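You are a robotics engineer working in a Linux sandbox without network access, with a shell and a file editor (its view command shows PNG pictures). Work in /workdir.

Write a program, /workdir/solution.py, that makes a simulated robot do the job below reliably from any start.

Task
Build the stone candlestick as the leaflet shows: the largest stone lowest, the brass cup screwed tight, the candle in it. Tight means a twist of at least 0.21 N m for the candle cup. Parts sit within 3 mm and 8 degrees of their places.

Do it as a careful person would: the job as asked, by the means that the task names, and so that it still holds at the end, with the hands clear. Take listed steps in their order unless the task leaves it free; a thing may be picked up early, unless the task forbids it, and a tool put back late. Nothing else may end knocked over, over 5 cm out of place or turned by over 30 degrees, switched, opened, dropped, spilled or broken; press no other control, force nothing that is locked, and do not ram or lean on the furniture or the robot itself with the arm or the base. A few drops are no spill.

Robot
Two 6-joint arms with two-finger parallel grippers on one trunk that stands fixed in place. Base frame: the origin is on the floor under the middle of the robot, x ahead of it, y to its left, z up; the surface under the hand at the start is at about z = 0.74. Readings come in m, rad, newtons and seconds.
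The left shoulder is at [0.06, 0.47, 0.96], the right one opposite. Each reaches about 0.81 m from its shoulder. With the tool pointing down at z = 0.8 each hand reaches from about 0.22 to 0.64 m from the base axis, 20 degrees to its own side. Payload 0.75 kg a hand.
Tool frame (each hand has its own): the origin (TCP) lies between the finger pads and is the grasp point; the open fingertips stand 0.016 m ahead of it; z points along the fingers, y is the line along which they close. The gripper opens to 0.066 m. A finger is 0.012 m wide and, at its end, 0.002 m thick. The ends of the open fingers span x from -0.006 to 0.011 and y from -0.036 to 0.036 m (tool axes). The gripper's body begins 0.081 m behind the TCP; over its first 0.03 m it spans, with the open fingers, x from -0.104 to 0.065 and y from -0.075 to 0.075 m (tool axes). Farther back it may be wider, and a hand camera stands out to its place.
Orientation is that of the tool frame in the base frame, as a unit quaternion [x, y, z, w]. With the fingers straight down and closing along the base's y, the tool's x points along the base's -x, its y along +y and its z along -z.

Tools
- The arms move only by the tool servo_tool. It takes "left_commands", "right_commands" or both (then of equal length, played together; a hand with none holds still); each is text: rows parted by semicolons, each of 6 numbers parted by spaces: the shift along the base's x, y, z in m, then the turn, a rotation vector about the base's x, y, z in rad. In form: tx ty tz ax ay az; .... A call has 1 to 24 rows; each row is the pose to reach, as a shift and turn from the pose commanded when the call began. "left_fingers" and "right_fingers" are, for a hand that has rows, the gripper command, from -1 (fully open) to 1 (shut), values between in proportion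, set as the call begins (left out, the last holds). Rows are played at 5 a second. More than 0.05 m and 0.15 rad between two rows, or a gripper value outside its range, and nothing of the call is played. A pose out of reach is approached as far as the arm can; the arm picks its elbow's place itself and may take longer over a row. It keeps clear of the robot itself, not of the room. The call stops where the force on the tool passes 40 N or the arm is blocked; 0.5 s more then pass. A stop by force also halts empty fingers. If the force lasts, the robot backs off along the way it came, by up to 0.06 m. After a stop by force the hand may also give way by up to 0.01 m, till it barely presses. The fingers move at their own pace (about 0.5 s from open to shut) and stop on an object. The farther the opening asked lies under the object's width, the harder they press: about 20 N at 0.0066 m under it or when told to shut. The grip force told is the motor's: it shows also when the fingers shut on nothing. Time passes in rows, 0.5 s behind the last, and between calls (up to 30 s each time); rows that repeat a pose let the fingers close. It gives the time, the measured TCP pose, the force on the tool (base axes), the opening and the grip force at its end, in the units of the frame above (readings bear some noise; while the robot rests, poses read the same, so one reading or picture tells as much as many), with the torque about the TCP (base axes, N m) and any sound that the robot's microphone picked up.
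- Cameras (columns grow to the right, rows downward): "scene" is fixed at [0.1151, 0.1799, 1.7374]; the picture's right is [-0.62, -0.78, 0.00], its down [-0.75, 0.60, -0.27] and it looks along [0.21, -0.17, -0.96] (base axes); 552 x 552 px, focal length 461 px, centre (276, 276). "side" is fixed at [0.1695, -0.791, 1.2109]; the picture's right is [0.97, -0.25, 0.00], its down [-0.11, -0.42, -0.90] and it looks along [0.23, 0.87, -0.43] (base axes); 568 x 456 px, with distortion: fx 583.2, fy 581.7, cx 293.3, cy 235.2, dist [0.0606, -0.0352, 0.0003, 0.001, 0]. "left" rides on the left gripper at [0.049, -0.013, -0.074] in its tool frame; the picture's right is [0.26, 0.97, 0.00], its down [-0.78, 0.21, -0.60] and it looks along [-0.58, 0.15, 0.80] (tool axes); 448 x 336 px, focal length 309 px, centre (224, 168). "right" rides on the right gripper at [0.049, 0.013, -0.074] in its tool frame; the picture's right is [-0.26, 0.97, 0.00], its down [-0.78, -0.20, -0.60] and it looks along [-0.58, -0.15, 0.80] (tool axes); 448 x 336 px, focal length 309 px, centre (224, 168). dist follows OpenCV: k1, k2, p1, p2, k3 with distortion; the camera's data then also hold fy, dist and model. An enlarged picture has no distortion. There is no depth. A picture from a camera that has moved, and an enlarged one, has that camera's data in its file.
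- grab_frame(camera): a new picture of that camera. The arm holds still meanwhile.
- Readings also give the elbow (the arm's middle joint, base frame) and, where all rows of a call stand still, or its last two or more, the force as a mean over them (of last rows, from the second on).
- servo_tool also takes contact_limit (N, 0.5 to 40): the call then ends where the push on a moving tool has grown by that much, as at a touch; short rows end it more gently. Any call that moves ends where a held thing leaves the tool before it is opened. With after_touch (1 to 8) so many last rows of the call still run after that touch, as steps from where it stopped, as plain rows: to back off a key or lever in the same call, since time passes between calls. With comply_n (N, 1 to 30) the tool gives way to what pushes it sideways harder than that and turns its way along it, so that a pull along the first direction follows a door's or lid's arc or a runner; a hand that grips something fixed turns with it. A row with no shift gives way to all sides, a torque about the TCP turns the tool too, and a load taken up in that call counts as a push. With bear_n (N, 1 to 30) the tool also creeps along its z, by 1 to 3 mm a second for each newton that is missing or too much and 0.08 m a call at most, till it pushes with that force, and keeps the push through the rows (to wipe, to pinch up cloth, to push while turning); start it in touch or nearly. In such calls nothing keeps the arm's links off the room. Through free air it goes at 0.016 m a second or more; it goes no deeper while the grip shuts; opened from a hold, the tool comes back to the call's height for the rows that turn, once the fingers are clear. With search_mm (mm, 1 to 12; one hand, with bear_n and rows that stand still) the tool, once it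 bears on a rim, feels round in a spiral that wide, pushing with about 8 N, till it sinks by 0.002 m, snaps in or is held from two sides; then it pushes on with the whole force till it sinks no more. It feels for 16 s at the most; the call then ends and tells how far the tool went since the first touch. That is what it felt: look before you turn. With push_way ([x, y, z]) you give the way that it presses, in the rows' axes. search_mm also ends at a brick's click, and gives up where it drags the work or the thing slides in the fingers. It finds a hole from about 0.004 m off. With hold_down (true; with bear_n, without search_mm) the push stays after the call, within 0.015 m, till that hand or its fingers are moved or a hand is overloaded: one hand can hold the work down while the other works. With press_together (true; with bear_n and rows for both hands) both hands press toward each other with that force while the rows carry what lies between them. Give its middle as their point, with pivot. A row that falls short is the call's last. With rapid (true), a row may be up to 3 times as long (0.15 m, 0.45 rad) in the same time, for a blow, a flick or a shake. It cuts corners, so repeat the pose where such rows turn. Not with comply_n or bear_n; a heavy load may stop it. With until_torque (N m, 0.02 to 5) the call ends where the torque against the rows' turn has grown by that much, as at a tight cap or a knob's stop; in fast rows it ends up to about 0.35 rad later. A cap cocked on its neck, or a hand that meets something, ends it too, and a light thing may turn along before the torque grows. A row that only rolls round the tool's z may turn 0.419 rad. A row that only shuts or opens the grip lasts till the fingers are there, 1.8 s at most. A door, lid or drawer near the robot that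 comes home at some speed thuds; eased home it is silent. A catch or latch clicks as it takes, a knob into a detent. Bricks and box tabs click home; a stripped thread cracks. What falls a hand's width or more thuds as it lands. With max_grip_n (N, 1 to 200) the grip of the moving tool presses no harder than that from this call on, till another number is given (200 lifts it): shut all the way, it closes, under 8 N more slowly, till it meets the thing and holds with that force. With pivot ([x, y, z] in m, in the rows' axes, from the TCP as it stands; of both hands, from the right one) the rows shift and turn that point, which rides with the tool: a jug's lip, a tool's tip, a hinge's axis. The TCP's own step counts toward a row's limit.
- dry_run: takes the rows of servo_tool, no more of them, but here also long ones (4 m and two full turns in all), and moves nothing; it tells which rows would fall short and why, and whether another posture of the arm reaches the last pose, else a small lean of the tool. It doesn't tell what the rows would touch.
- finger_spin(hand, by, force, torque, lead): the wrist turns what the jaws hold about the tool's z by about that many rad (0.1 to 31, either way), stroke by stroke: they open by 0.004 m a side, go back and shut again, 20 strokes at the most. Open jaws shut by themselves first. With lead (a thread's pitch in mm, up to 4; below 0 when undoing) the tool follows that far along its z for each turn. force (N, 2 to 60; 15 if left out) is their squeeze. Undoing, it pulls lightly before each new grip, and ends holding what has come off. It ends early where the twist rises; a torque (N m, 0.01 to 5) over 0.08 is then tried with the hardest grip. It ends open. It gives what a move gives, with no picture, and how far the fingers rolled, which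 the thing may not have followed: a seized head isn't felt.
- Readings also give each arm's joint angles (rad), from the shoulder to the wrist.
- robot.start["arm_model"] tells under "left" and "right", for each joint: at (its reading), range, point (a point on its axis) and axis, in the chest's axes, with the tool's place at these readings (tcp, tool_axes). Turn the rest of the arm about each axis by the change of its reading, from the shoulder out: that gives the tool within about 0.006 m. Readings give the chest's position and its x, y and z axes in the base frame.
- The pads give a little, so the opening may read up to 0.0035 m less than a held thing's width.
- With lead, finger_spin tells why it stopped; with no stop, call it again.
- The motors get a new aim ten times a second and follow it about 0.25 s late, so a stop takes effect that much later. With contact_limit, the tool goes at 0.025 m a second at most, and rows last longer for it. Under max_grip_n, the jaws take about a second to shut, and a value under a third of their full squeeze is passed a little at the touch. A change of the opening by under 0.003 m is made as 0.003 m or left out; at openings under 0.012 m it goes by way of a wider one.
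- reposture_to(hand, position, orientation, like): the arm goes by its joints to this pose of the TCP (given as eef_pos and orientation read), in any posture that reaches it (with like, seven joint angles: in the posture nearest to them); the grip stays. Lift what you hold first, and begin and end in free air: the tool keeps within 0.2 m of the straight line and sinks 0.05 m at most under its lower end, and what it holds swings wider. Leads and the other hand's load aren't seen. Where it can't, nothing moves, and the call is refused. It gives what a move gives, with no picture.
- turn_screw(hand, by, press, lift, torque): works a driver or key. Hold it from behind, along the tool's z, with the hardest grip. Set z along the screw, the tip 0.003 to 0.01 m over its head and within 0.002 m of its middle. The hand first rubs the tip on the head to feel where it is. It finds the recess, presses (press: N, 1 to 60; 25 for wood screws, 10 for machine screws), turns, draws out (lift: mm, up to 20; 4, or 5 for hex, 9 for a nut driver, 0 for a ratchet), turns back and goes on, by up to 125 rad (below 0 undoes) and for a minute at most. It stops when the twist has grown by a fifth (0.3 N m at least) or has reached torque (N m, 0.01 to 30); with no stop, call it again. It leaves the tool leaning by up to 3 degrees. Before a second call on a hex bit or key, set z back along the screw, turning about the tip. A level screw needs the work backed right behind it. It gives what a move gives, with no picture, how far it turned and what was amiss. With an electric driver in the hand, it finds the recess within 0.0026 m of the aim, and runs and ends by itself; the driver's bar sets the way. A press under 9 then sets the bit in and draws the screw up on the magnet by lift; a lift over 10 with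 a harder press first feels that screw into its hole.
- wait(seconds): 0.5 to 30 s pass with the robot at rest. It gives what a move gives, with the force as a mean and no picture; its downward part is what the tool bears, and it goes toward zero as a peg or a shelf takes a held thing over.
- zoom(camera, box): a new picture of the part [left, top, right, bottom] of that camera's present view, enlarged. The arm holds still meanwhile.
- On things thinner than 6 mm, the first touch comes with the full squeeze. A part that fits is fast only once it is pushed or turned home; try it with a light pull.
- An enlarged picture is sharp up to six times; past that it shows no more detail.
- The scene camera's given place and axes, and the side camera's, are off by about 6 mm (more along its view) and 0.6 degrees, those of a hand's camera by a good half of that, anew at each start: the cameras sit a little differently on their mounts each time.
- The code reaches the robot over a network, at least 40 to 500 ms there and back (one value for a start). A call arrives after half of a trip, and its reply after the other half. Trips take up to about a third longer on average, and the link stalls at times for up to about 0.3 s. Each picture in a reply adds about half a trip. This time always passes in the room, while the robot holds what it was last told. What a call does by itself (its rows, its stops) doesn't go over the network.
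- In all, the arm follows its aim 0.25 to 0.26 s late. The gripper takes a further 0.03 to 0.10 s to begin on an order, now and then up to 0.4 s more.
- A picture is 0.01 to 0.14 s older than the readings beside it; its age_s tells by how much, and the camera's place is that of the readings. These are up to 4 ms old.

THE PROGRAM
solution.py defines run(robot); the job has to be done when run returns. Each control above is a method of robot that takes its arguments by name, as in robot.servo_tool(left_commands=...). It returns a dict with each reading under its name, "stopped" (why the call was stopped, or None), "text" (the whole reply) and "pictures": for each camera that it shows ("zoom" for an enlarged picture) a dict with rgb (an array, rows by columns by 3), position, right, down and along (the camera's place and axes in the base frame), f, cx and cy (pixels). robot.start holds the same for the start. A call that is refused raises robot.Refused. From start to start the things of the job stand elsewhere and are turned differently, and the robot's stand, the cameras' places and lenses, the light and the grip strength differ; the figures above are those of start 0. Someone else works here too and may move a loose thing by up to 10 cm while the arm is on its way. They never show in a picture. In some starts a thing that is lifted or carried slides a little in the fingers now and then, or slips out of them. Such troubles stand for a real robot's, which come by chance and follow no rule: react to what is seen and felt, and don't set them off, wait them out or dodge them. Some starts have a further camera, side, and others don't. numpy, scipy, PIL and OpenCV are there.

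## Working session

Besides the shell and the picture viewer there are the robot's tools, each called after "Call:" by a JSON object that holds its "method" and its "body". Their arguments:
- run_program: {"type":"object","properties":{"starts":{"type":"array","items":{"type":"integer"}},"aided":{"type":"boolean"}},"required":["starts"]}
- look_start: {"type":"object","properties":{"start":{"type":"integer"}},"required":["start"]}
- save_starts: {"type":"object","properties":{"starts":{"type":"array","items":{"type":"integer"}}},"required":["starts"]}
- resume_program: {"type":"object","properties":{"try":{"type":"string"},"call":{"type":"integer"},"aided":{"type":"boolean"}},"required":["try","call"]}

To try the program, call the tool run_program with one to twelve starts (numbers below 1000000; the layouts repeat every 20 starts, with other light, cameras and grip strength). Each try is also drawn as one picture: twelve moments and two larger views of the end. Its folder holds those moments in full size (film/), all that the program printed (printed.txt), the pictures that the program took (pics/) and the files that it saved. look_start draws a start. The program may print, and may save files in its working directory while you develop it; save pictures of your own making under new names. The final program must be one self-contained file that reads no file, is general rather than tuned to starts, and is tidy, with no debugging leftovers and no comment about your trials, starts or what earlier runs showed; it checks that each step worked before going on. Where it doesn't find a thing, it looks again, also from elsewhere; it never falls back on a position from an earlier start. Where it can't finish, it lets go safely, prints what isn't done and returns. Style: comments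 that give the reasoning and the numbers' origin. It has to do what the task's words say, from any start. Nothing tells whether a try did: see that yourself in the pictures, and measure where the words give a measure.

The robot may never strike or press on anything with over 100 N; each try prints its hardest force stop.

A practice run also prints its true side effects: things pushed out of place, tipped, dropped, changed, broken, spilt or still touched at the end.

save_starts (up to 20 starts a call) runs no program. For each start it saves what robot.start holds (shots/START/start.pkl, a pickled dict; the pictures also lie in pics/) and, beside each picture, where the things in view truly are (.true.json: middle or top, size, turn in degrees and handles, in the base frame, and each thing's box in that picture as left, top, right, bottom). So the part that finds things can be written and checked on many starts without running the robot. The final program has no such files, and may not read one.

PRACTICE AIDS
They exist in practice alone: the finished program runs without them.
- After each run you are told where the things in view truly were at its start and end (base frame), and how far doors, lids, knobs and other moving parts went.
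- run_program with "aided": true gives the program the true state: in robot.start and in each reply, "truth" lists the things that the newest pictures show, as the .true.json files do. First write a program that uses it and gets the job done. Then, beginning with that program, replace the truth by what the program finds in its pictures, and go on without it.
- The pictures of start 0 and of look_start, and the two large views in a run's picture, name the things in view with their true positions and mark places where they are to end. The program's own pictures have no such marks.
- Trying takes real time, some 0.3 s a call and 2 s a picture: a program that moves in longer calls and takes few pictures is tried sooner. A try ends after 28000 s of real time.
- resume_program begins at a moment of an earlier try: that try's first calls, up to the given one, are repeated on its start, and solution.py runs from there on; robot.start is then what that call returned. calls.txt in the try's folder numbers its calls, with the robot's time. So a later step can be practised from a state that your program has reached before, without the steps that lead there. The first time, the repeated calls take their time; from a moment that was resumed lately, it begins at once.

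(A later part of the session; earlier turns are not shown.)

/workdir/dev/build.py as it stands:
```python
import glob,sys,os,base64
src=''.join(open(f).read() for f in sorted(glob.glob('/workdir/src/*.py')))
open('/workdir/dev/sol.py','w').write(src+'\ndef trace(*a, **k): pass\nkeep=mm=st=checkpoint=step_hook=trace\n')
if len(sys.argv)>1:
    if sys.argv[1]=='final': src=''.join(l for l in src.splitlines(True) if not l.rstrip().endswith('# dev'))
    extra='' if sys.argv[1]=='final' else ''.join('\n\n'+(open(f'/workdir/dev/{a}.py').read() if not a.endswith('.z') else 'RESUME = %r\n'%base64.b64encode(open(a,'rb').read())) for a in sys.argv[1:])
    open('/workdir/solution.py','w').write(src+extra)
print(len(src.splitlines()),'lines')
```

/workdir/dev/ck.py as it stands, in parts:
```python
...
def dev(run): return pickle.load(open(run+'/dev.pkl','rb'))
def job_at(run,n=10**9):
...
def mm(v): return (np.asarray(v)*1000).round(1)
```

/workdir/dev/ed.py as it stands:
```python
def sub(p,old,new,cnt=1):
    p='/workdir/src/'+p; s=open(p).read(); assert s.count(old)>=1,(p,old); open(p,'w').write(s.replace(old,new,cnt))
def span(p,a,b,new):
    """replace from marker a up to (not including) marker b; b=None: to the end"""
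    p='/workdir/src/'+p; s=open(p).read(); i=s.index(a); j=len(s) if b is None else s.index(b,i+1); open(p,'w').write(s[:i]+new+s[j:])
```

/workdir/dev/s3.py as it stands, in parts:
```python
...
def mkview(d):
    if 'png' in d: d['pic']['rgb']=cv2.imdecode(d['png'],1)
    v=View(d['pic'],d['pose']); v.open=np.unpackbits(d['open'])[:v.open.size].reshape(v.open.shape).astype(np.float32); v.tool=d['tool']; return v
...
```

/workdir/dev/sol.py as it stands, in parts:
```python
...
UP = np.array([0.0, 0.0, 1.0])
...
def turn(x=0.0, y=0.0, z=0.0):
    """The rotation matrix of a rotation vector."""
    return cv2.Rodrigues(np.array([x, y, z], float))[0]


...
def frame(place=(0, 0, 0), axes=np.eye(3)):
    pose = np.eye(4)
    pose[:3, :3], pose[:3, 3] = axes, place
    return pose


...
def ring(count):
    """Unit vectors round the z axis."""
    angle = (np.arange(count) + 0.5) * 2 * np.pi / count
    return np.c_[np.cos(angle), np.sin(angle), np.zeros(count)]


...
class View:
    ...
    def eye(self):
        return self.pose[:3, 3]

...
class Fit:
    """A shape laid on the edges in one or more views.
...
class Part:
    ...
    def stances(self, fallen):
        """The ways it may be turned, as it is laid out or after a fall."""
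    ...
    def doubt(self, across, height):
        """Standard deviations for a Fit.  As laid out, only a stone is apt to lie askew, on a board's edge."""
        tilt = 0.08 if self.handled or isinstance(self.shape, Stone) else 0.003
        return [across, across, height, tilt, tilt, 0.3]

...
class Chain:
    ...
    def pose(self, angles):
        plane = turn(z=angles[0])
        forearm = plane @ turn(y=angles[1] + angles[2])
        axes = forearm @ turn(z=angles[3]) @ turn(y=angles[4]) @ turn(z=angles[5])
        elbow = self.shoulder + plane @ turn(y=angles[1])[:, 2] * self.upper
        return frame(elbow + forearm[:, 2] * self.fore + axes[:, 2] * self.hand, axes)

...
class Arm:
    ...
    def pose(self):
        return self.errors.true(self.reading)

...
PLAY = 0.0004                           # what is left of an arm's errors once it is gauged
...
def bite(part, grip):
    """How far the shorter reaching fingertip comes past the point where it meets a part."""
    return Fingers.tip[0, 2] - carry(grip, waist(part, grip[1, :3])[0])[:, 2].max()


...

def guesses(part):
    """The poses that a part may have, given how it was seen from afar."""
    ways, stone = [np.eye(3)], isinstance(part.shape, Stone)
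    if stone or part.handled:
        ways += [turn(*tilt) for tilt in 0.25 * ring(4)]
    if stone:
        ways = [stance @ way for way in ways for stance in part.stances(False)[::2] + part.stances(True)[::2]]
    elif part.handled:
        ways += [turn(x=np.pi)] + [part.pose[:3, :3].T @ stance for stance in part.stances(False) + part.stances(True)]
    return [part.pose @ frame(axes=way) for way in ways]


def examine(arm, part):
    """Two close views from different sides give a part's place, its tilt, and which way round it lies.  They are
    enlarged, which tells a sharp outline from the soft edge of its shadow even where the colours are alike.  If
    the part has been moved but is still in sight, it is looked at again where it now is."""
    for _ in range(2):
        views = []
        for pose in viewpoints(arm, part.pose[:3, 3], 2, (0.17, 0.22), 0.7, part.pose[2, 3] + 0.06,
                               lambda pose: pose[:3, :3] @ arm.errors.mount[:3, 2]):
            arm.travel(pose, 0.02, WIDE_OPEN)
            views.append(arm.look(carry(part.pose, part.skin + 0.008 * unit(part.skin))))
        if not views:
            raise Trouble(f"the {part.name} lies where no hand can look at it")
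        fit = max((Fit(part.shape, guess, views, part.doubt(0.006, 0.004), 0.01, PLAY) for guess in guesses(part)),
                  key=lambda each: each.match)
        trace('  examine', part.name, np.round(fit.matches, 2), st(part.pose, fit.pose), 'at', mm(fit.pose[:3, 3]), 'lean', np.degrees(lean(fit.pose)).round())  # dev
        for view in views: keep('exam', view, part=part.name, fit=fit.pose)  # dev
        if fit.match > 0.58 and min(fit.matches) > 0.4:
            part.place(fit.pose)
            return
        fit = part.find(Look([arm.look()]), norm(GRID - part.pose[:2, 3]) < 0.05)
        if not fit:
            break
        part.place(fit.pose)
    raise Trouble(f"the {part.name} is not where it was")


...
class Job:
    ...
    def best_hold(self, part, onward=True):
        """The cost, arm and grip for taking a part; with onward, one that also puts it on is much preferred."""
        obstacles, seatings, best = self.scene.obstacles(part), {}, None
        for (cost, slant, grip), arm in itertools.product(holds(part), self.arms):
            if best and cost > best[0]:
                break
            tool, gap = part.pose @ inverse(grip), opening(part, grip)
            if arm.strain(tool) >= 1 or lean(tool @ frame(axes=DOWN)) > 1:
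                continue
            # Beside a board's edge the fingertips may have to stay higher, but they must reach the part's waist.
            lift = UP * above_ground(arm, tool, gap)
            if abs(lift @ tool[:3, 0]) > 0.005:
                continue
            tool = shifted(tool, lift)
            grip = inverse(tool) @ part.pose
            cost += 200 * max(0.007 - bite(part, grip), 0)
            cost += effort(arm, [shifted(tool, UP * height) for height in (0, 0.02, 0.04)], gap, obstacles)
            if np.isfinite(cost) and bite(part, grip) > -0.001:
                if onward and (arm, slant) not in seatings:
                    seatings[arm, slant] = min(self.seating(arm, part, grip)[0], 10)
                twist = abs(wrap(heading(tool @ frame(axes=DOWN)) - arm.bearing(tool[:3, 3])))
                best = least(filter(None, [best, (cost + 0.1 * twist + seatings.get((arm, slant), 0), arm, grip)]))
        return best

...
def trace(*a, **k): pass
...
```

```bash
cd /workdir && cat > dev/k11.py <<'E'
import glob,re,numpy as np,sys
rows=[]
for f in sorted(glob.glob('runs/0[23][0-9]_start*/trace.txt')):
    if int(f[5:8])<25: continue
    cur=None
    for l in open(f):
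        m=re.match(r'(\d+)\s+take (.*?) (left|right) cost (\S+) slant (\S+)',l)
        if m: part=m.group(2); sl=float(m.group(5))
        m=re.match(r'(\d+)\s+waist in tool \[(.*)\]',l)
        if m: cur=[f[5:-10],part,sl,np.array(m.group(2).split(),float),0]; rows.append(cur)
        if 'slipped' in l and cur: cur[4]=1
for lo,hi in ((0,6),(6,8),(8,10),(10,11),(11,12),(12,13),(13,14),(14,30)):
    r=[x for x in rows if lo<=x[3][2]<hi]; print(lo,hi,len(r),sum(x[4] for x in r))
for x in rows:
    if x[3][2]>12.5 or x[3][0]<-2: print(x)
E
python3 dev/k11.py
```

```text
0 6 328 4
6 8 66 2
8 10 136 7
10 11 40 0
11 12 21 3
12 13 15 0
13 14 11 0
14 30 12 4
['025_start0', 'red stone', 24.0, array([ 4.6,  0.5, 16.3]), 1]
['025_start11', 'tan stone', 19.0, array([ 3.8,  0.5, 15.6]), 0]
['025_start2', 'white stone', 19.0, array([ 2.5, -1.6, 15.4]), 0]
['025_start3', 'tan stone', 9.0, array([ 2.2, -0.2, 12.7]), 0]
['026_start23', 'tan stone', 9.0, array([ 4.4,  1.1, 13.1]), 0]
['026_start26', 'grey stone', 35.0, array([ 5.4, -0.1, 13.9]), 0]
['026_start27', 'white stone', 9.0, array([ 3.5,  2.2, 14.2]), 0]
['026_start33', 'tan stone', 9.0, array([ 7.3, -0.1, 13.8]), 0]
['026_start39', 'white stone', 48.0, array([-5.7,  0.2, 11.1]), 1]
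['029_start76', 'grey stone', 35.0, array([ 2.7, -1.3, 12.6]), 0]
['030_start20', 'candle', 46.0, array([-7.8,  4.9, 12.3]), 0]
['030_start21', 'candle', 34.0, array([-15. ,   1.6,  15.6]), 1]
['030_start22', 'collar', 17.0, array([ 2.8,  0.4, 13.1]), 0]
['030_start26', 'collar', 0.0, array([ 3.4, -0.9, 13.6]), 0]
['030_start28', 'collar', 0.0, array([ 2.2, -0.4, 12.7]), 0]
['033_start121', 'collar', 9.0, array([ 3.7, -0.6, 13.7]), 0]
['033_start122', 'candle', 74.0, array([-1.7, -2.3, 13.8]), 0]
['033_start122', 'collar', 46.0, array([ 2.7, -2. , 12.9]), 0]
['033_start123', 'collar', 46.0, array([ 1.5,  0.8, 13.3]), 0]
['033_start123', 'collar', 57.0, array([ 2.8, -0.8, 14. ]), 0]
['033_start124', 'collar', 0.0, array([ 2.7,  0.5, 13.4]), 0]
['033_start125', 'candle', 74.0, array([-0.1,  0.2, 13.8]), 0]
['033_start125', 'drip dish', 9.0, array([ 5.7,  0.8, 17. ]), 1]
['033_start125', 'drip dish', 23.0, array([-1.2,  1.6, 15.3]), 1]
['033_start127', 'collar', 17.0, array([ 3.1,  0.1, 13.6]), 0]
['033_start129', 'candle', 74.0, array([-1.4, -4.1, 14.1]), 0]
['033_start129', 'cup', 74.0, array([-2. , -4.1, 14.3]), 0]
['033_start129', 'collar', 17.0, array([ 4.1, -0.6, 14.4]), 0]
['033_start133', 'candle', 74.0, array([-1. , -2.7, 14. ]), 0]
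```

```bash
cd /workdir && python3 - <<'E'
import sys; sys.path.insert(0,'dev')
from ed import *
span('f_hand.py','def guesses(part):','def examine(','''def best_fit(part, pose, views):
    """The best Fit among the ways that a part may lie when it seems to have this pose."""
    ways, slides, stone = [np.eye(3)], [0.0], isinstance(part.shape, Stone)
    if stone or part.handled:
        ways += [turn(*tilt) for tilt in 0.25 * ring(4)]
    if stone:
        ways = [stance @ way for way in ways for stance in part.stances(False)[::2] + part.stances(True)[::2]]
    elif part.handled:      # its ends are hard to tell apart, and to place along its axis
        ways += [turn(x=np.pi)] + [pose[:3, :3].T @ stance for stance in part.stances(False) + part.stances(True)]
        slides += [0.3 * part.half[2], -0.3 * part.half[2]]
    return max((Fit(part.shape, pose @ frame(UP * slide, way), views, part.doubt(0.006, 0.004), 0.01, PLAY)
                for way in ways for slide in slides), key=lambda fit: fit.match)


''')
sub('f_hand.py','''        fit = max((Fit(part.shape, guess, views, part.doubt(0.006, 0.004), 0.01, PLAY) for guess in guesses(part)),
                  key=lambda each: each.match)
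''','''        fit, fallen = best_fit(part, part.pose, views), part.handled and isinstance(part.shape, Turned)
        if fallen:
            fit = best_fit(part, fit.pose, views)
''')
sub('f_hand.py','if fit.match > 0.58 and min','if fit.match > (0.5 if fallen else 0.58) and min')
sub('g_job.py','cost += 200 * max(0.007 - bite(part, grip), 0)','cost += np.interp(bite(part, grip), (0, 0.002, 0.007), (4, 1, 0))')
E
python3 dev/build.py hook; cat > /tmp/t1.py <<'E'
import sys,time; sys.path.insert(0,'/workdir/dev')
from ck import *
import sol
for run,ns in (('runs/033_start127',(175,182)),('runs/033_start120',(258,265,287)),('runs/033_start123',(282,318)),('runs/033_start124',(223,231,232))):
    D=dev(run); job=job_at(run,200)
    for n in ns:
        E=[e for e in D if e['n']==n and e['tag']=='exam']
        if not E: continue
        part=next(p for p in job.parts if p.name==E[0]['part']); part.handled=True
        views=[mkview(e) for e in E]; t=time.time(); f=best_fit(part,E[0]['fit'],views)
        print(run,n,np.round(f.matches,2),mm(f.pose[:3,3]),f.pose[:3,2],'was',E[0]['fit'][:3,2],E[0]['truth']['centre'],E[0]['truth']['tilt'],round(time.time()-t,1))
E
python3 /tmp/t1.py
```

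```text
1965 lines
runs/033_start127 175 [0.83 0.92] [ 491.3 -220.7  774. ] [ 0.04 -1.   -0.02] was [ 0.03 -1.   -0.01] [0.493, -0.221, 0.774] 91 4.7
runs/033_start127 182 [0.89 0.91] [ 491.1 -220.6  773.4] [ 0.04 -1.   -0.02] was [-0.04  1.    0.02] [0.493, -0.221, 0.774] 91 4.1
runs/033_start120 258 [0.42 0.51] [ 375.2 -253.9  759.6] [-1.    0.09 -0.02] was [ 1.   -0.09  0.03] [0.378, -0.255, 0.762] 91 11.1
runs/033_start120 265 [0.34 0.34] [ 385.4 -251.5  766.6] [-0.96 -0.26 -0.12] was [ 0.88 -0.39 -0.26] [0.378, -0.255, 0.762] 91 9.0
runs/033_start120 287 [0.4  0.46] [ 375.  -253.6  759.6] [-1.    0.09 -0.02] was [ 1.   -0.08  0.03] [0.378, -0.255, 0.762] 91 7.9
runs/033_start123 282 [0.52 0.54] [ 409.2 -136.8  754.2] [0.79 0.62 0.02] was [0.79 0.62 0.02] [0.401, -0.133, 0.755] 90 10.8
runs/033_start123 318 [0.49 0.5 ] [ 408.8 -137.5  754. ] [0.78 0.62 0.01] was [0.78 0.62 0.01] [0.401, -0.133, 0.755] 90 7.8
runs/033_start124 223 [0.46 0.41] [ 598.1 -601.1  746.1] [ 0.95  0.29 -0.15] was [ 0.93  0.37 -0.09] [0.433, -0.141, 0.757] 0 8.3
runs/033_start124 231 [0.49 0.48] [ 604.  -601.2  747.4] [-0.94 -0.31  0.13] was [0.13 0.99 0.1 ] [0.433, -0.141, 0.757] 0 8.3
```

```bash
cd /workdir && python3 - <<'E'
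import sys; sys.path.insert(0,'dev')
from ed import *
sub('f_hand.py','''        fit, fallen = best_fit(part, part.pose, views), part.handled and isinstance(part.shape, Turned)
        if fallen:
''','''        fit = best_fit(part, part.pose, views)
        if part.handled and isinstance(part.shape, Turned):     # once more, from the better guess
''')
sub('f_hand.py','if fit.match > (0.5 if fallen else 0.58) and min','if fit.match > 0.58 and min')
E
python3 dev/build.py hook
```

```text
1965 lines
```

Call:
{"method": "run_program", "body": {"starts": [112,113,114,115,116,117,118,119,147,141,151,167], "aided": true}}

```text
start 112: the program ran to its end; ended at 1134 s after 646 calls; force stops 0; side effects: none; picture: runs/034_start112/film.png
truly, at the start (base frame, m): slate plinth middle [0.447, -0.111, 0.816], turned -99.0 degrees; drilled stone middle [0.522, 0.084, 0.757], turned -79.0 degrees; drilled stone middle [0.427, 0.281, 0.759], turned -1.0 degrees; drilled stone middle [0.298, 0.305, 0.758], turned -28.0 degrees; drilled stone middle [0.412, 0.402, 0.749], turned -39.0 degrees; drilled stone middle [0.353, 0.196, 0.757], turned -91.0 degrees; wooden collar middle [0.375, -0.269, 0.761], turned 83.0 degrees; drip dish middle [0.459, -0.283, 0.76], turned 83.0 degrees; candle middle [0.454, -0.368, 0.798], turned 83.0 degrees; candle cup middle [0.377, -0.346, 0.765], turned -147.0 degrees; stone board middle [0.385, 0.191, 0.744], turned -84.0 degrees; fittings board middle [0.415, -0.318, 0.752], turned -97.0 degrees; leaflet middle [0.719, -0.017, 0.873], turned -78.0 degrees
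truly, at the end (base frame, m): slate plinth middle [0.382, -0.05, 0.816], turned -99.0 degrees; drilled stone middle [0.381, -0.051, 0.78], turned -58.0 degrees; drilled stone middle [0.381, -0.048, 0.803], turned -60.0 degrees; drilled stone middle [0.382, -0.049, 0.824], turned -6.0 degrees; drilled stone middle [0.381, -0.049, 0.844], turned 122.0 degrees; drilled stone middle [0.381, -0.051, 0.863], turned -59.0 degrees; wooden collar middle [0.381, -0.049, 0.877], turned 91.0 degrees; drip dish middle [0.382, -0.05, 0.886], turned 97.0 degrees; candle middle [0.382, -0.05, 0.948], turned 116.0 degrees; candle cup middle [0.382, -0.05, 0.901], turned -163.0 degrees; fittings board middle [0.412, -0.319, 0.752], turned -97.0 degrees
[]
done 646 1590

start 113: the program ran to its end; ended at 1326 s after 725 calls; force stops 0; side effects: none; picture: runs/034_start113/film.png
truly, at the start (base frame, m): slate plinth middle [0.513, -0.047, 0.816], turned 48.0 degrees; drilled stone middle [0.558, 0.249, 0.759], turned -3.0 degrees; drilled stone middle [0.449, 0.366, 0.759], turned -112.0 degrees; drilled stone middle [0.344, 0.258, 0.758], turned -160.0 degrees; drilled stone middle [0.362, 0.116, 0.753], turned -135.0 degrees; drilled stone middle [0.47, 0.274, 0.757], turned -77.0 degrees; wooden collar middle [0.401, -0.226, 0.761], turned 100.0 degrees; drip dish middle [0.486, -0.216, 0.76], turned 100.0 degrees; candle middle [0.506, -0.298, 0.798], turned 100.0 degrees; candle cup middle [0.417, -0.315, 0.765], turned 100.0 degrees; fittings board middle [0.454, -0.262, 0.752], turned -80.0 degrees; stone board middle [0.439, 0.258, 0.744], turned -92.0 degrees
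truly, at the end (base frame, m): slate plinth middle [0.392, -0.046, 0.816], turned 30.0 degrees; drilled stone middle [0.393, -0.048, 0.78], turned -35.0 degrees; drilled stone middle [0.392, -0.048, 0.803], turned 122.0 degrees; drilled stone middle [0.39, -0.046, 0.824], turned 123.0 degrees; drilled stone middle [0.393, -0.047, 0.844], turned -127.0 degrees; drilled stone middle [0.393, -0.046, 0.863], turned -59.0 degrees; wooden collar middle [0.393, -0.047, 0.877], turned 158.0 degrees; drip dish middle [0.393, -0.046, 0.886], turned 96.0 degrees; candle middle [0.393, -0.046, 0.948], turned 130.0 degrees; candle cup middle [0.392, -0.046, 0.901], turned 83.0 degrees
At the black stone: the black stone slipped out of the fingers.
[]
done 725 1840

start 114: the program ran to its end; ended at 1328 s after 675 calls; force stops 0; side effects: none; picture: runs/034_start114/film.png
truly, at the start (base frame, m): slate plinth middle [0.485, 0.002, 0.816], turned 56.0 degrees; drilled stone middle [0.512, 0.167, 0.76], turned -110.0 degrees; drilled stone middle [0.47, 0.342, 0.759], turned -4.0 degrees; drilled stone middle [0.376, 0.161, 0.758], turned 173.0 degrees; drilled stone middle [0.321, 0.317, 0.757], turned -58.0 degrees; drilled stone middle [0.473, 0.255, 0.757], turned 17.0 degrees; wooden collar middle [0.421, -0.231, 0.761], turned 94.0 degrees; drip dish middle [0.506, -0.231, 0.76], turned 94.0 degrees; candle middle [0.517, -0.315, 0.798], turned 94.0 degrees; candle cup middle [0.442, -0.284, 0.765], turned 80.0 degrees; stone board middle [0.423, 0.254, 0.744], turned -87.0 degrees; fittings board middle [0.469, -0.273, 0.752], turned -86.0 degrees
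truly, at the end (base frame, m): slate plinth middle [0.372, -0.045, 0.816], turned 60.0 degrees; drilled stone middle [0.37, -0.047, 0.78], turned -83.0 degrees; drilled stone middle [0.372, -0.045, 0.803], turned -58.0 degrees; drilled stone middle [0.37, -0.044, 0.824], turned 121.0 degrees; drilled stone middle [0.37, -0.044, 0.844], turned 121.0 degrees; drilled stone middle [0.37, -0.045, 0.863], turned -60.0 degrees; wooden collar middle [0.372, -0.045, 0.877], turned 75.0 degrees; drip dish middle [0.372, -0.044, 0.886], turned 103.0 degrees; candle middle [0.372, -0.044, 0.948], turned 130.0 degrees; candle cup middle [0.372, -0.045, 0.901], turned 66.0 degrees
At the black stone: the black stone slipped out of the fingers.
[]
done 675 1807

start 115: the program ran to its end; ended at 1356 s after 661 calls; force stops 0; side effects: none; picture: runs/034_start115/film.png
truly, at the start (base frame, m): slate plinth middle [0.474, -0.005, 0.816], turned 97.0 degrees; drilled stone middle [0.517, 0.137, 0.752], turned 116.0 degrees; drilled stone middle [0.392, 0.362, 0.757], turned 145.0 degrees; drilled stone middle [0.316, 0.023, 0.75], turned 0.0 degrees; drilled stone middle [0.292, 0.161, 0.757], turned -81.0 degrees; drilled stone middle [0.394, 0.223, 0.757], turned 11.0 degrees; wooden collar middle [0.317, -0.265, 0.761], turned 91.0 degrees; drip dish middle [0.403, -0.269, 0.76], turned 91.0 degrees; candle middle [0.409, -0.354, 0.798], turned 91.0 degrees; candle cup middle [0.319, -0.355, 0.765], turned 91.0 degrees; stone board middle [0.344, 0.227, 0.744], turned -93.0 degrees; fittings board middle [0.363, -0.31, 0.752], turned -89.0 degrees
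truly, at the end (base frame, m): slate plinth middle [0.392, -0.08, 0.816], turned 88.0 degrees; drilled stone middle [0.392, -0.077, 0.78], turned 121.0 degrees; drilled stone middle [0.392, -0.08, 0.803], turned 118.0 degrees; drilled stone middle [0.392, -0.078, 0.824], turned 48.0 degrees; drilled stone middle [0.392, -0.08, 0.844], turned 121.0 degrees; drilled stone middle [0.39, -0.08, 0.863], turned -66.0 degrees; wooden collar middle [0.392, -0.079, 0.877], turned 116.0 degrees; drip dish middle [0.393, -0.08, 0.886], turned 92.0 degrees; candle middle [0.393, -0.08, 0.948], turned 126.0 degrees; candle cup middle [0.392, -0.08, 0.901], turned 80.0 degrees; fittings board middle [0.36, -0.31, 0.752], turned -90.0 degrees
At the grey stone: the red stone slipped out of the fingers.
[]
done 661 1843

start 116: the program ran to its end; ended at 1206 s after 665 calls; force stops 0; side effects: none; picture: runs/034_start116/film.png
truly, at the start (base frame, m): slate plinth middle [0.526, 0.001, 0.816], turned 43.0 degrees; drilled stone middle [0.44, 0.168, 0.76], turned -25.0 degrees; drilled stone middle [0.389, 0.377, 0.759], turned 45.0 degrees; drilled stone middle [0.301, 0.144, 0.758], turned -95.0 degrees; drilled stone middle [0.344, 0.058, 0.749], turned -61.0 degrees; drilled stone middle [0.416, 0.266, 0.757], turned 8.0 degrees; wooden collar middle [0.361, -0.229, 0.761], turned 98.0 degrees; drip dish middle [0.446, -0.222, 0.76], turned 98.0 degrees; candle middle [0.463, -0.305, 0.798], turned 98.0 degrees; candle cup middle [0.374, -0.319, 0.765], turned 98.0 degrees; fittings board middle [0.412, -0.267, 0.752], turned -82.0 degrees; stone board middle [0.366, 0.272, 0.744], turned -96.0 degrees
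truly, at the end (base frame, m): slate plinth middle [0.402, -0.06, 0.816], turned 64.0 degrees; drilled stone middle [0.402, -0.061, 0.78], turned -57.0 degrees; drilled stone middle [0.401, -0.059, 0.803], turned -58.0 degrees; drilled stone middle [0.403, -0.062, 0.824], turned -130.0 degrees; drilled stone middle [0.401, -0.061, 0.844], turned -130.0 degrees; drilled stone middle [0.401, -0.06, 0.863], turned -35.0 degrees; wooden collar middle [0.403, -0.06, 0.877], turned 119.0 degrees; drip dish middle [0.402, -0.059, 0.886], turned 101.0 degrees; candle middle [0.402, -0.059, 0.948], turned 122.0 degrees; candle cup middle [0.402, -0.06, 0.901], turned 72.0 degrees
[]
done 665 1718

start 117: the program ran to its end; ended at 1327 s after 734 calls; force stops 0; side effects: none; picture: runs/034_start117/film.png
truly, at the start (base frame, m): slate plinth middle [0.495, -0.076, 0.816], turned 164.0 degrees; drilled stone middle [0.317, -0.151, 0.752], turned 117.0 degrees; drilled stone middle [0.468, 0.312, 0.759], turned 77.0 degrees; drilled stone middle [0.338, 0.027, 0.75], turned -79.0 degrees; drilled stone middle [0.51, 0.158, 0.755], turned 128.0 degrees; drilled stone middle [0.37, 0.192, 0.757], turned -177.0 degrees; wooden collar middle [0.351, -0.309, 0.761], turned 107.0 degrees; drip dish middle [0.433, -0.288, 0.76], turned 107.0 degrees; candle middle [0.463, -0.368, 0.798], turned 107.0 degrees; candle cup middle [0.396, -0.364, 0.765], turned 65.0 degrees; stone board middle [0.401, 0.221, 0.744], turned -110.0 degrees; fittings board middle [0.407, -0.338, 0.752], turned -73.0 degrees
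truly, at the end (base frame, m): slate plinth middle [0.352, -0.019, 0.816], turned 165.0 degrees; drilled stone middle [0.351, -0.017, 0.78], turned 145.0 degrees; drilled stone middle [0.352, -0.02, 0.803], turned 120.0 degrees; drilled stone middle [0.353, -0.02, 0.824], turned -59.0 degrees; drilled stone middle [0.352, -0.019, 0.844], turned 121.0 degrees; drilled stone middle [0.354, -0.02, 0.863], turned 118.0 degrees; wooden collar middle [0.353, -0.019, 0.877], turned 143.0 degrees; drip dish middle [0.352, -0.019, 0.886], turned 115.0 degrees; candle middle [0.352, -0.019, 0.948], turned 146.0 degrees; candle cup middle [0.352, -0.019, 0.901], turned 62.0 degrees; fittings board middle [0.402, -0.338, 0.752], turned -73.0 degrees
At the grey stone: the plinth was moved while the arm was gauged.
[]
done 734 1844

start 118: the program ran to its end; ended at 1455 s after 804 calls; force stops 0; side effects: none; picture: runs/034_start118/film.png
truly, at the start (base frame, m): slate plinth middle [0.449, -0.091, 0.816], turned -127.0 degrees; drilled stone middle [0.543, 0.138, 0.76], turned -10.0 degrees; drilled stone middle [0.392, 0.353, 0.757], turned -82.0 degrees; drilled stone middle [0.541, 0.268, 0.758], turned -22.0 degrees; drilled stone middle [0.325, 0.328, 0.757], turned 102.0 degrees; drilled stone middle [0.402, 0.265, 0.757], turned 126.0 degrees; wooden collar middle [0.361, -0.27, 0.761], turned 92.0 degrees; drip dish middle [0.446, -0.273, 0.76], turned 92.0 degrees; candle middle [0.453, -0.358, 0.798], turned 92.0 degrees; candle cup middle [0.382, -0.325, 0.765], turned 110.0 degrees; fittings board middle [0.407, -0.314, 0.752], turned -88.0 degrees; stone board middle [0.447, 0.224, 0.744], turned -81.0 degrees
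truly, at the end (base frame, m): slate plinth middle [0.327, -0.045, 0.816], turned -132.0 degrees; drilled stone middle [0.326, -0.046, 0.78], turned -85.0 degrees; drilled stone middle [0.327, -0.043, 0.803], turned -63.0 degrees; drilled stone middle [0.328, -0.044, 0.824], turned -62.0 degrees; drilled stone middle [0.328, -0.045, 0.844], turned -61.0 degrees; drilled stone middle [0.328, -0.045, 0.863], turned 118.0 degrees; wooden collar middle [0.327, -0.044, 0.877], turned 123.0 degrees; drip dish middle [0.327, -0.045, 0.886], turned 103.0 degrees; candle middle [0.327, -0.044, 0.948], turned 137.0 degrees; candle cup middle [0.327, -0.045, 0.901], turned -162.0 degrees
At the grey stone: the plinth was moved while the arm was gauged.
At the cup: the cup slipped out of the fingers.
At the cup: the cup is not where it was.
[]
done 804 2128

start 119: the program ran to its end; ended at 1599 s after 861 calls; force stops 0; side effects: none; picture: runs/034_start119/film.png
truly, at the start (base frame, m): slate plinth middle [0.506, -0.116, 0.816], turned 57.0 degrees; drilled stone middle [0.327, -0.103, 0.752], turned -45.0 degrees; drilled stone middle [0.353, 0.308, 0.759], turned -23.0 degrees; drilled stone middle [0.347, 0.002, 0.75], turned -175.0 degrees; drilled stone middle [0.484, 0.033, 0.749], turned -19.0 degrees; drilled stone middle [0.414, 0.226, 0.757], turned 81.0 degrees; wooden collar middle [0.352, -0.271, 0.761], turned 94.0 degrees; drip dish middle [0.437, -0.27, 0.76], turned 94.0 degrees; candle middle [0.448, -0.354, 0.798], turned 94.0 degrees; candle cup middle [0.378, -0.323, 0.765], turned -50.0 degrees; fittings board middle [0.4, -0.313, 0.752], turned -86.0 degrees; stone board middle [0.41, 0.215, 0.744], turned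 -90.0 degrees; leaflet middle [0.741, -0.06, 0.873], turned -81.0 degrees; yellow t-shirt middle [0.701, -0.584, 0.775], its own corners (two of the hem, then the upper outer ends) [[0.706, -0.504, 0.742], [0.724, -0.581, 0.742], [0.601, -0.602, 0.741], [0.773, -0.524, 0.743]], the middle of its top edge [0.648, -0.677, 0.742], 18% lying open
truly, at the end (base frame, m): slate plinth middle [0.38, -0.047, 0.816], turned 42.0 degrees; drilled stone middle [0.382, -0.049, 0.78], turned 0.0 degrees; drilled stone middle [0.379, -0.045, 0.803], turned -36.0 degrees; drilled stone middle [0.381, -0.048, 0.824], turned -127.0 degrees; drilled stone middle [0.38, -0.047, 0.844], turned -55.0 degrees; drilled stone middle [0.38, -0.047, 0.863], turned 120.0 degrees; wooden collar middle [0.381, -0.046, 0.877], turned 168.0 degrees; drip dish middle [0.38, -0.047, 0.886], turned 96.0 degrees; candle middle [0.38, -0.047, 0.948], turned 133.0 degrees; candle cup middle [0.38, -0.047, 0.901], turned -51.0 degrees; fittings board middle [0.396, -0.314, 0.752], turned -86.0 degrees
At the grey stone: the grey stone slipped out of the fingers.
At the grey stone: the red stone slipped out of the fingers.
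At the white stone: the white stone slipped out of the fingers.
[]
done 861 2207

start 147: the program ran to its end; ended at 1555 s after 745 calls; force stops 0; side effects: none; picture: runs/034_start147/film.png
truly, at the start (base frame, m): slate plinth middle [0.571, 0.064, 0.816], turned -156.0 degrees; drilled stone middle [0.51, 0.229, 0.758], turned -179.0 degrees; drilled stone middle [0.492, 0.51, 0.755], turned -9.0 degrees; drilled stone middle [0.346, 0.117, 0.75], turned -127.0 degrees; drilled stone middle [0.397, 0.349, 0.757], turned 82.0 degrees; drilled stone middle [0.466, 0.393, 0.757], turned -5.0 degrees; wooden collar middle [0.411, -0.121, 0.761], turned 87.0 degrees; drip dish middle [0.496, -0.13, 0.76], turned 87.0 degrees; candle middle [0.497, -0.215, 0.798], turned 87.0 degrees; candle cup middle [0.435, -0.174, 0.765], turned -93.0 degrees; fittings board middle [0.454, -0.168, 0.752], turned -93.0 degrees; stone board middle [0.46, 0.365, 0.744], turned -90.0 degrees
truly, at the end (base frame, m): slate plinth middle [0.388, 0.048, 0.816], turned -140.0 degrees; drilled stone middle [0.389, 0.05, 0.78], turned 106.0 degrees; drilled stone middle [0.388, 0.049, 0.803], turned -52.0 degrees; drilled stone middle [0.39, 0.047, 0.824], turned -52.0 degrees; drilled stone middle [0.388, 0.049, 0.844], turned 129.0 degrees; drilled stone middle [0.388, 0.047, 0.863], turned -52.0 degrees; wooden collar middle [0.389, 0.048, 0.877], turned 79.0 degrees; drip dish middle [0.389, 0.048, 0.886], turned -161.0 degrees; candle middle [0.389, 0.048, 0.948], turned 73.0 degrees; candle cup middle [0.388, 0.048, 0.901], turned -82.0 degrees; stone board middle [0.46, 0.365, 0.744], turned -90.0 degrees
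[]
done 745 2029

start 141: the program ran to its end; ended at 1434 s after 723 calls; force stops 0; side effects: none; picture: runs/034_start141/film.png
truly, at the start (base frame, m): slate plinth middle [0.55, 0.09, 0.816], turned -79.0 degrees; drilled stone middle [0.39, -0.004, 0.752], turned 131.0 degrees; drilled stone middle [0.5, 0.432, 0.759], turned 2.0 degrees; drilled stone middle [0.354, 0.101, 0.75], turned -111.0 degrees; drilled stone middle [0.43, 0.525, 0.749], turned 2.0 degrees; drilled stone middle [0.487, 0.351, 0.757], turned -136.0 degrees; wooden collar middle [0.412, -0.144, 0.761], turned 95.0 degrees; drip dish middle [0.497, -0.142, 0.76], turned 95.0 degrees; candle middle [0.51, -0.226, 0.798], turned 95.0 degrees; candle cup middle [0.421, -0.234, 0.765], turned 95.0 degrees; fittings board middle [0.461, -0.185, 0.752], turned -85.0 degrees; stone board middle [0.463, 0.34, 0.744], turned -81.0 degrees
truly, at the end (base frame, m): slate plinth middle [0.383, -0.03, 0.816], turned -61.0 degrees; drilled stone middle [0.381, -0.028, 0.78], turned 146.0 degrees; drilled stone middle [0.382, -0.029, 0.803], turned -57.0 degrees; drilled stone middle [0.384, -0.031, 0.824], turned -57.0 degrees; drilled stone middle [0.383, -0.031, 0.844], turned -57.0 degrees; drilled stone middle [0.383, -0.03, 0.863], turned 122.0 degrees; wooden collar middle [0.383, -0.03, 0.877], turned 144.0 degrees; drip dish middle [0.383, -0.03, 0.886], turned 108.0 degrees; candle middle [0.383, -0.03, 0.948], turned 131.0 degrees; candle cup middle [0.383, -0.03, 0.901], turned 67.0 degrees; stone board middle [0.463, 0.339, 0.744], turned -81.0 degrees
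At the black stone: the black stone is not where it was.
[]
done 723 1918

start 151: the program ran to its end; ended at 1435 s after 769 calls; force stops 0; side effects: none; picture: runs/034_start151/film.png
truly, at the start (base frame, m): slate plinth middle [0.372, -0.114, 0.816], turned -12.0 degrees; drilled stone middle [0.498, 0.045, 0.753], turned -169.0 degrees; drilled stone middle [0.369, 0.359, 0.751], turned -96.0 degrees; drilled stone middle [0.351, 0.058, 0.758], turned -15.0 degrees; drilled stone middle [0.493, 0.231, 0.749], turned 112.0 degrees; drilled stone middle [0.395, 0.157, 0.757], turned -94.0 degrees; wooden collar middle [0.317, -0.281, 0.761], turned 91.0 degrees; drip dish middle [0.402, -0.285, 0.76], turned 91.0 degrees; candle middle [0.408, -0.37, 0.798], turned 91.0 degrees; candle cup middle [0.363, -0.344, 0.765], turned -99.0 degrees; fittings board middle [0.362, -0.325, 0.752], turned -89.0 degrees; stone board middle [0.355, 0.173, 0.744], turned -78.0 degrees; leaflet middle [0.718, -0.036, 0.873], turned -83.0 degrees
truly, at the end (base frame, m): slate plinth middle [0.345, -0.072, 0.816], turned -19.0 degrees; drilled stone middle [0.345, -0.07, 0.78], turned 95.0 degrees; drilled stone middle [0.345, -0.071, 0.803], turned -63.0 degrees; drilled stone middle [0.346, -0.073, 0.824], turned -62.0 degrees; drilled stone middle [0.346, -0.071, 0.844], turned 28.0 degrees; drilled stone middle [0.344, -0.072, 0.863], turned -62.0 degrees; wooden collar middle [0.345, -0.072, 0.877], turned 140.0 degrees; drip dish middle [0.346, -0.072, 0.886], turned 105.0 degrees; candle middle [0.345, -0.072, 0.948], turned 121.0 degrees; candle cup middle [0.345, -0.072, 0.901], turned -54.0 degrees; fittings board middle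 [0.359, -0.328, 0.752], turned -90.0 degrees
At the grey stone: the plinth was moved while the arm was gauged.
At the black stone: the black stone slipped out of the fingers.
[]
done 769 2050

start 167: the program ran to its end; ended at 1213 s after 675 calls; force stops 0; side effects: none; picture: runs/034_start167/film.png
truly, at the start (base frame, m): slate plinth middle [0.571, 0.064, 0.816], turned -156.0 degrees; drilled stone middle [0.51, 0.229, 0.758], turned -179.0 degrees; drilled stone middle [0.492, 0.51, 0.755], turned -9.0 degrees; drilled stone middle [0.346, 0.117, 0.75], turned -127.0 degrees; drilled stone middle [0.397, 0.349, 0.757], turned 82.0 degrees; drilled stone middle [0.466, 0.393, 0.757], turned -5.0 degrees; wooden collar middle [0.411, -0.121, 0.761], turned 87.0 degrees; drip dish middle [0.496, -0.13, 0.76], turned 87.0 degrees; candle middle [0.497, -0.215, 0.798], turned 87.0 degrees; candle cup middle [0.435, -0.174, 0.765], turned -93.0 degrees; stone board middle [0.46, 0.365, 0.744], turned -90.0 degrees; fittings board middle [0.454, -0.168, 0.752], turned -93.0 degrees
truly, at the end (base frame, m): slate plinth middle [0.385, 0.038, 0.816], turned -109.0 degrees; drilled stone middle [0.382, 0.038, 0.78], turned -173.0 degrees; drilled stone middle [0.384, 0.039, 0.803], turned -52.0 degrees; drilled stone middle [0.386, 0.038, 0.824], turned -52.0 degrees; drilled stone middle [0.384, 0.039, 0.844], turned 128.0 degrees; drilled stone middle [0.383, 0.038, 0.863], turned -52.0 degrees; wooden collar middle [0.385, 0.039, 0.877], turned 125.0 degrees; drip dish middle [0.384, 0.039, 0.886], turned 101.0 degrees; candle middle [0.385, 0.039, 0.948], turned 71.0 degrees; candle cup middle [0.385, 0.038, 0.901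], turned -75.0 degrees; stone board middle [0.46, 0.365, 0.744], turned -90.0 degrees
At the black stone: the black stone is not where it was.
[]
done 675 1728
```

```bash
cd /workdir && cp -r src /tmp/src_034 && wc -l src/* && ls runs | tail -15
```

```text
   103 src/a_geometry.py
   190 src/b_shapes.py
   297 src/c_vision.py
    27 src/c_vision2_kit.py
   141 src/d0_scene.py
   341 src/d_arm.py
    69 src/e_gauge.py
   167 src/f_hand.py
   630 src/g_job.py
  1965 total
033_start129
033_start131
033_start133
034_start112
034_start113
034_start114
034_start115
034_start116
034_start117
034_start118
034_start119
034_start141
034_start147
034_start151
034_start167
```

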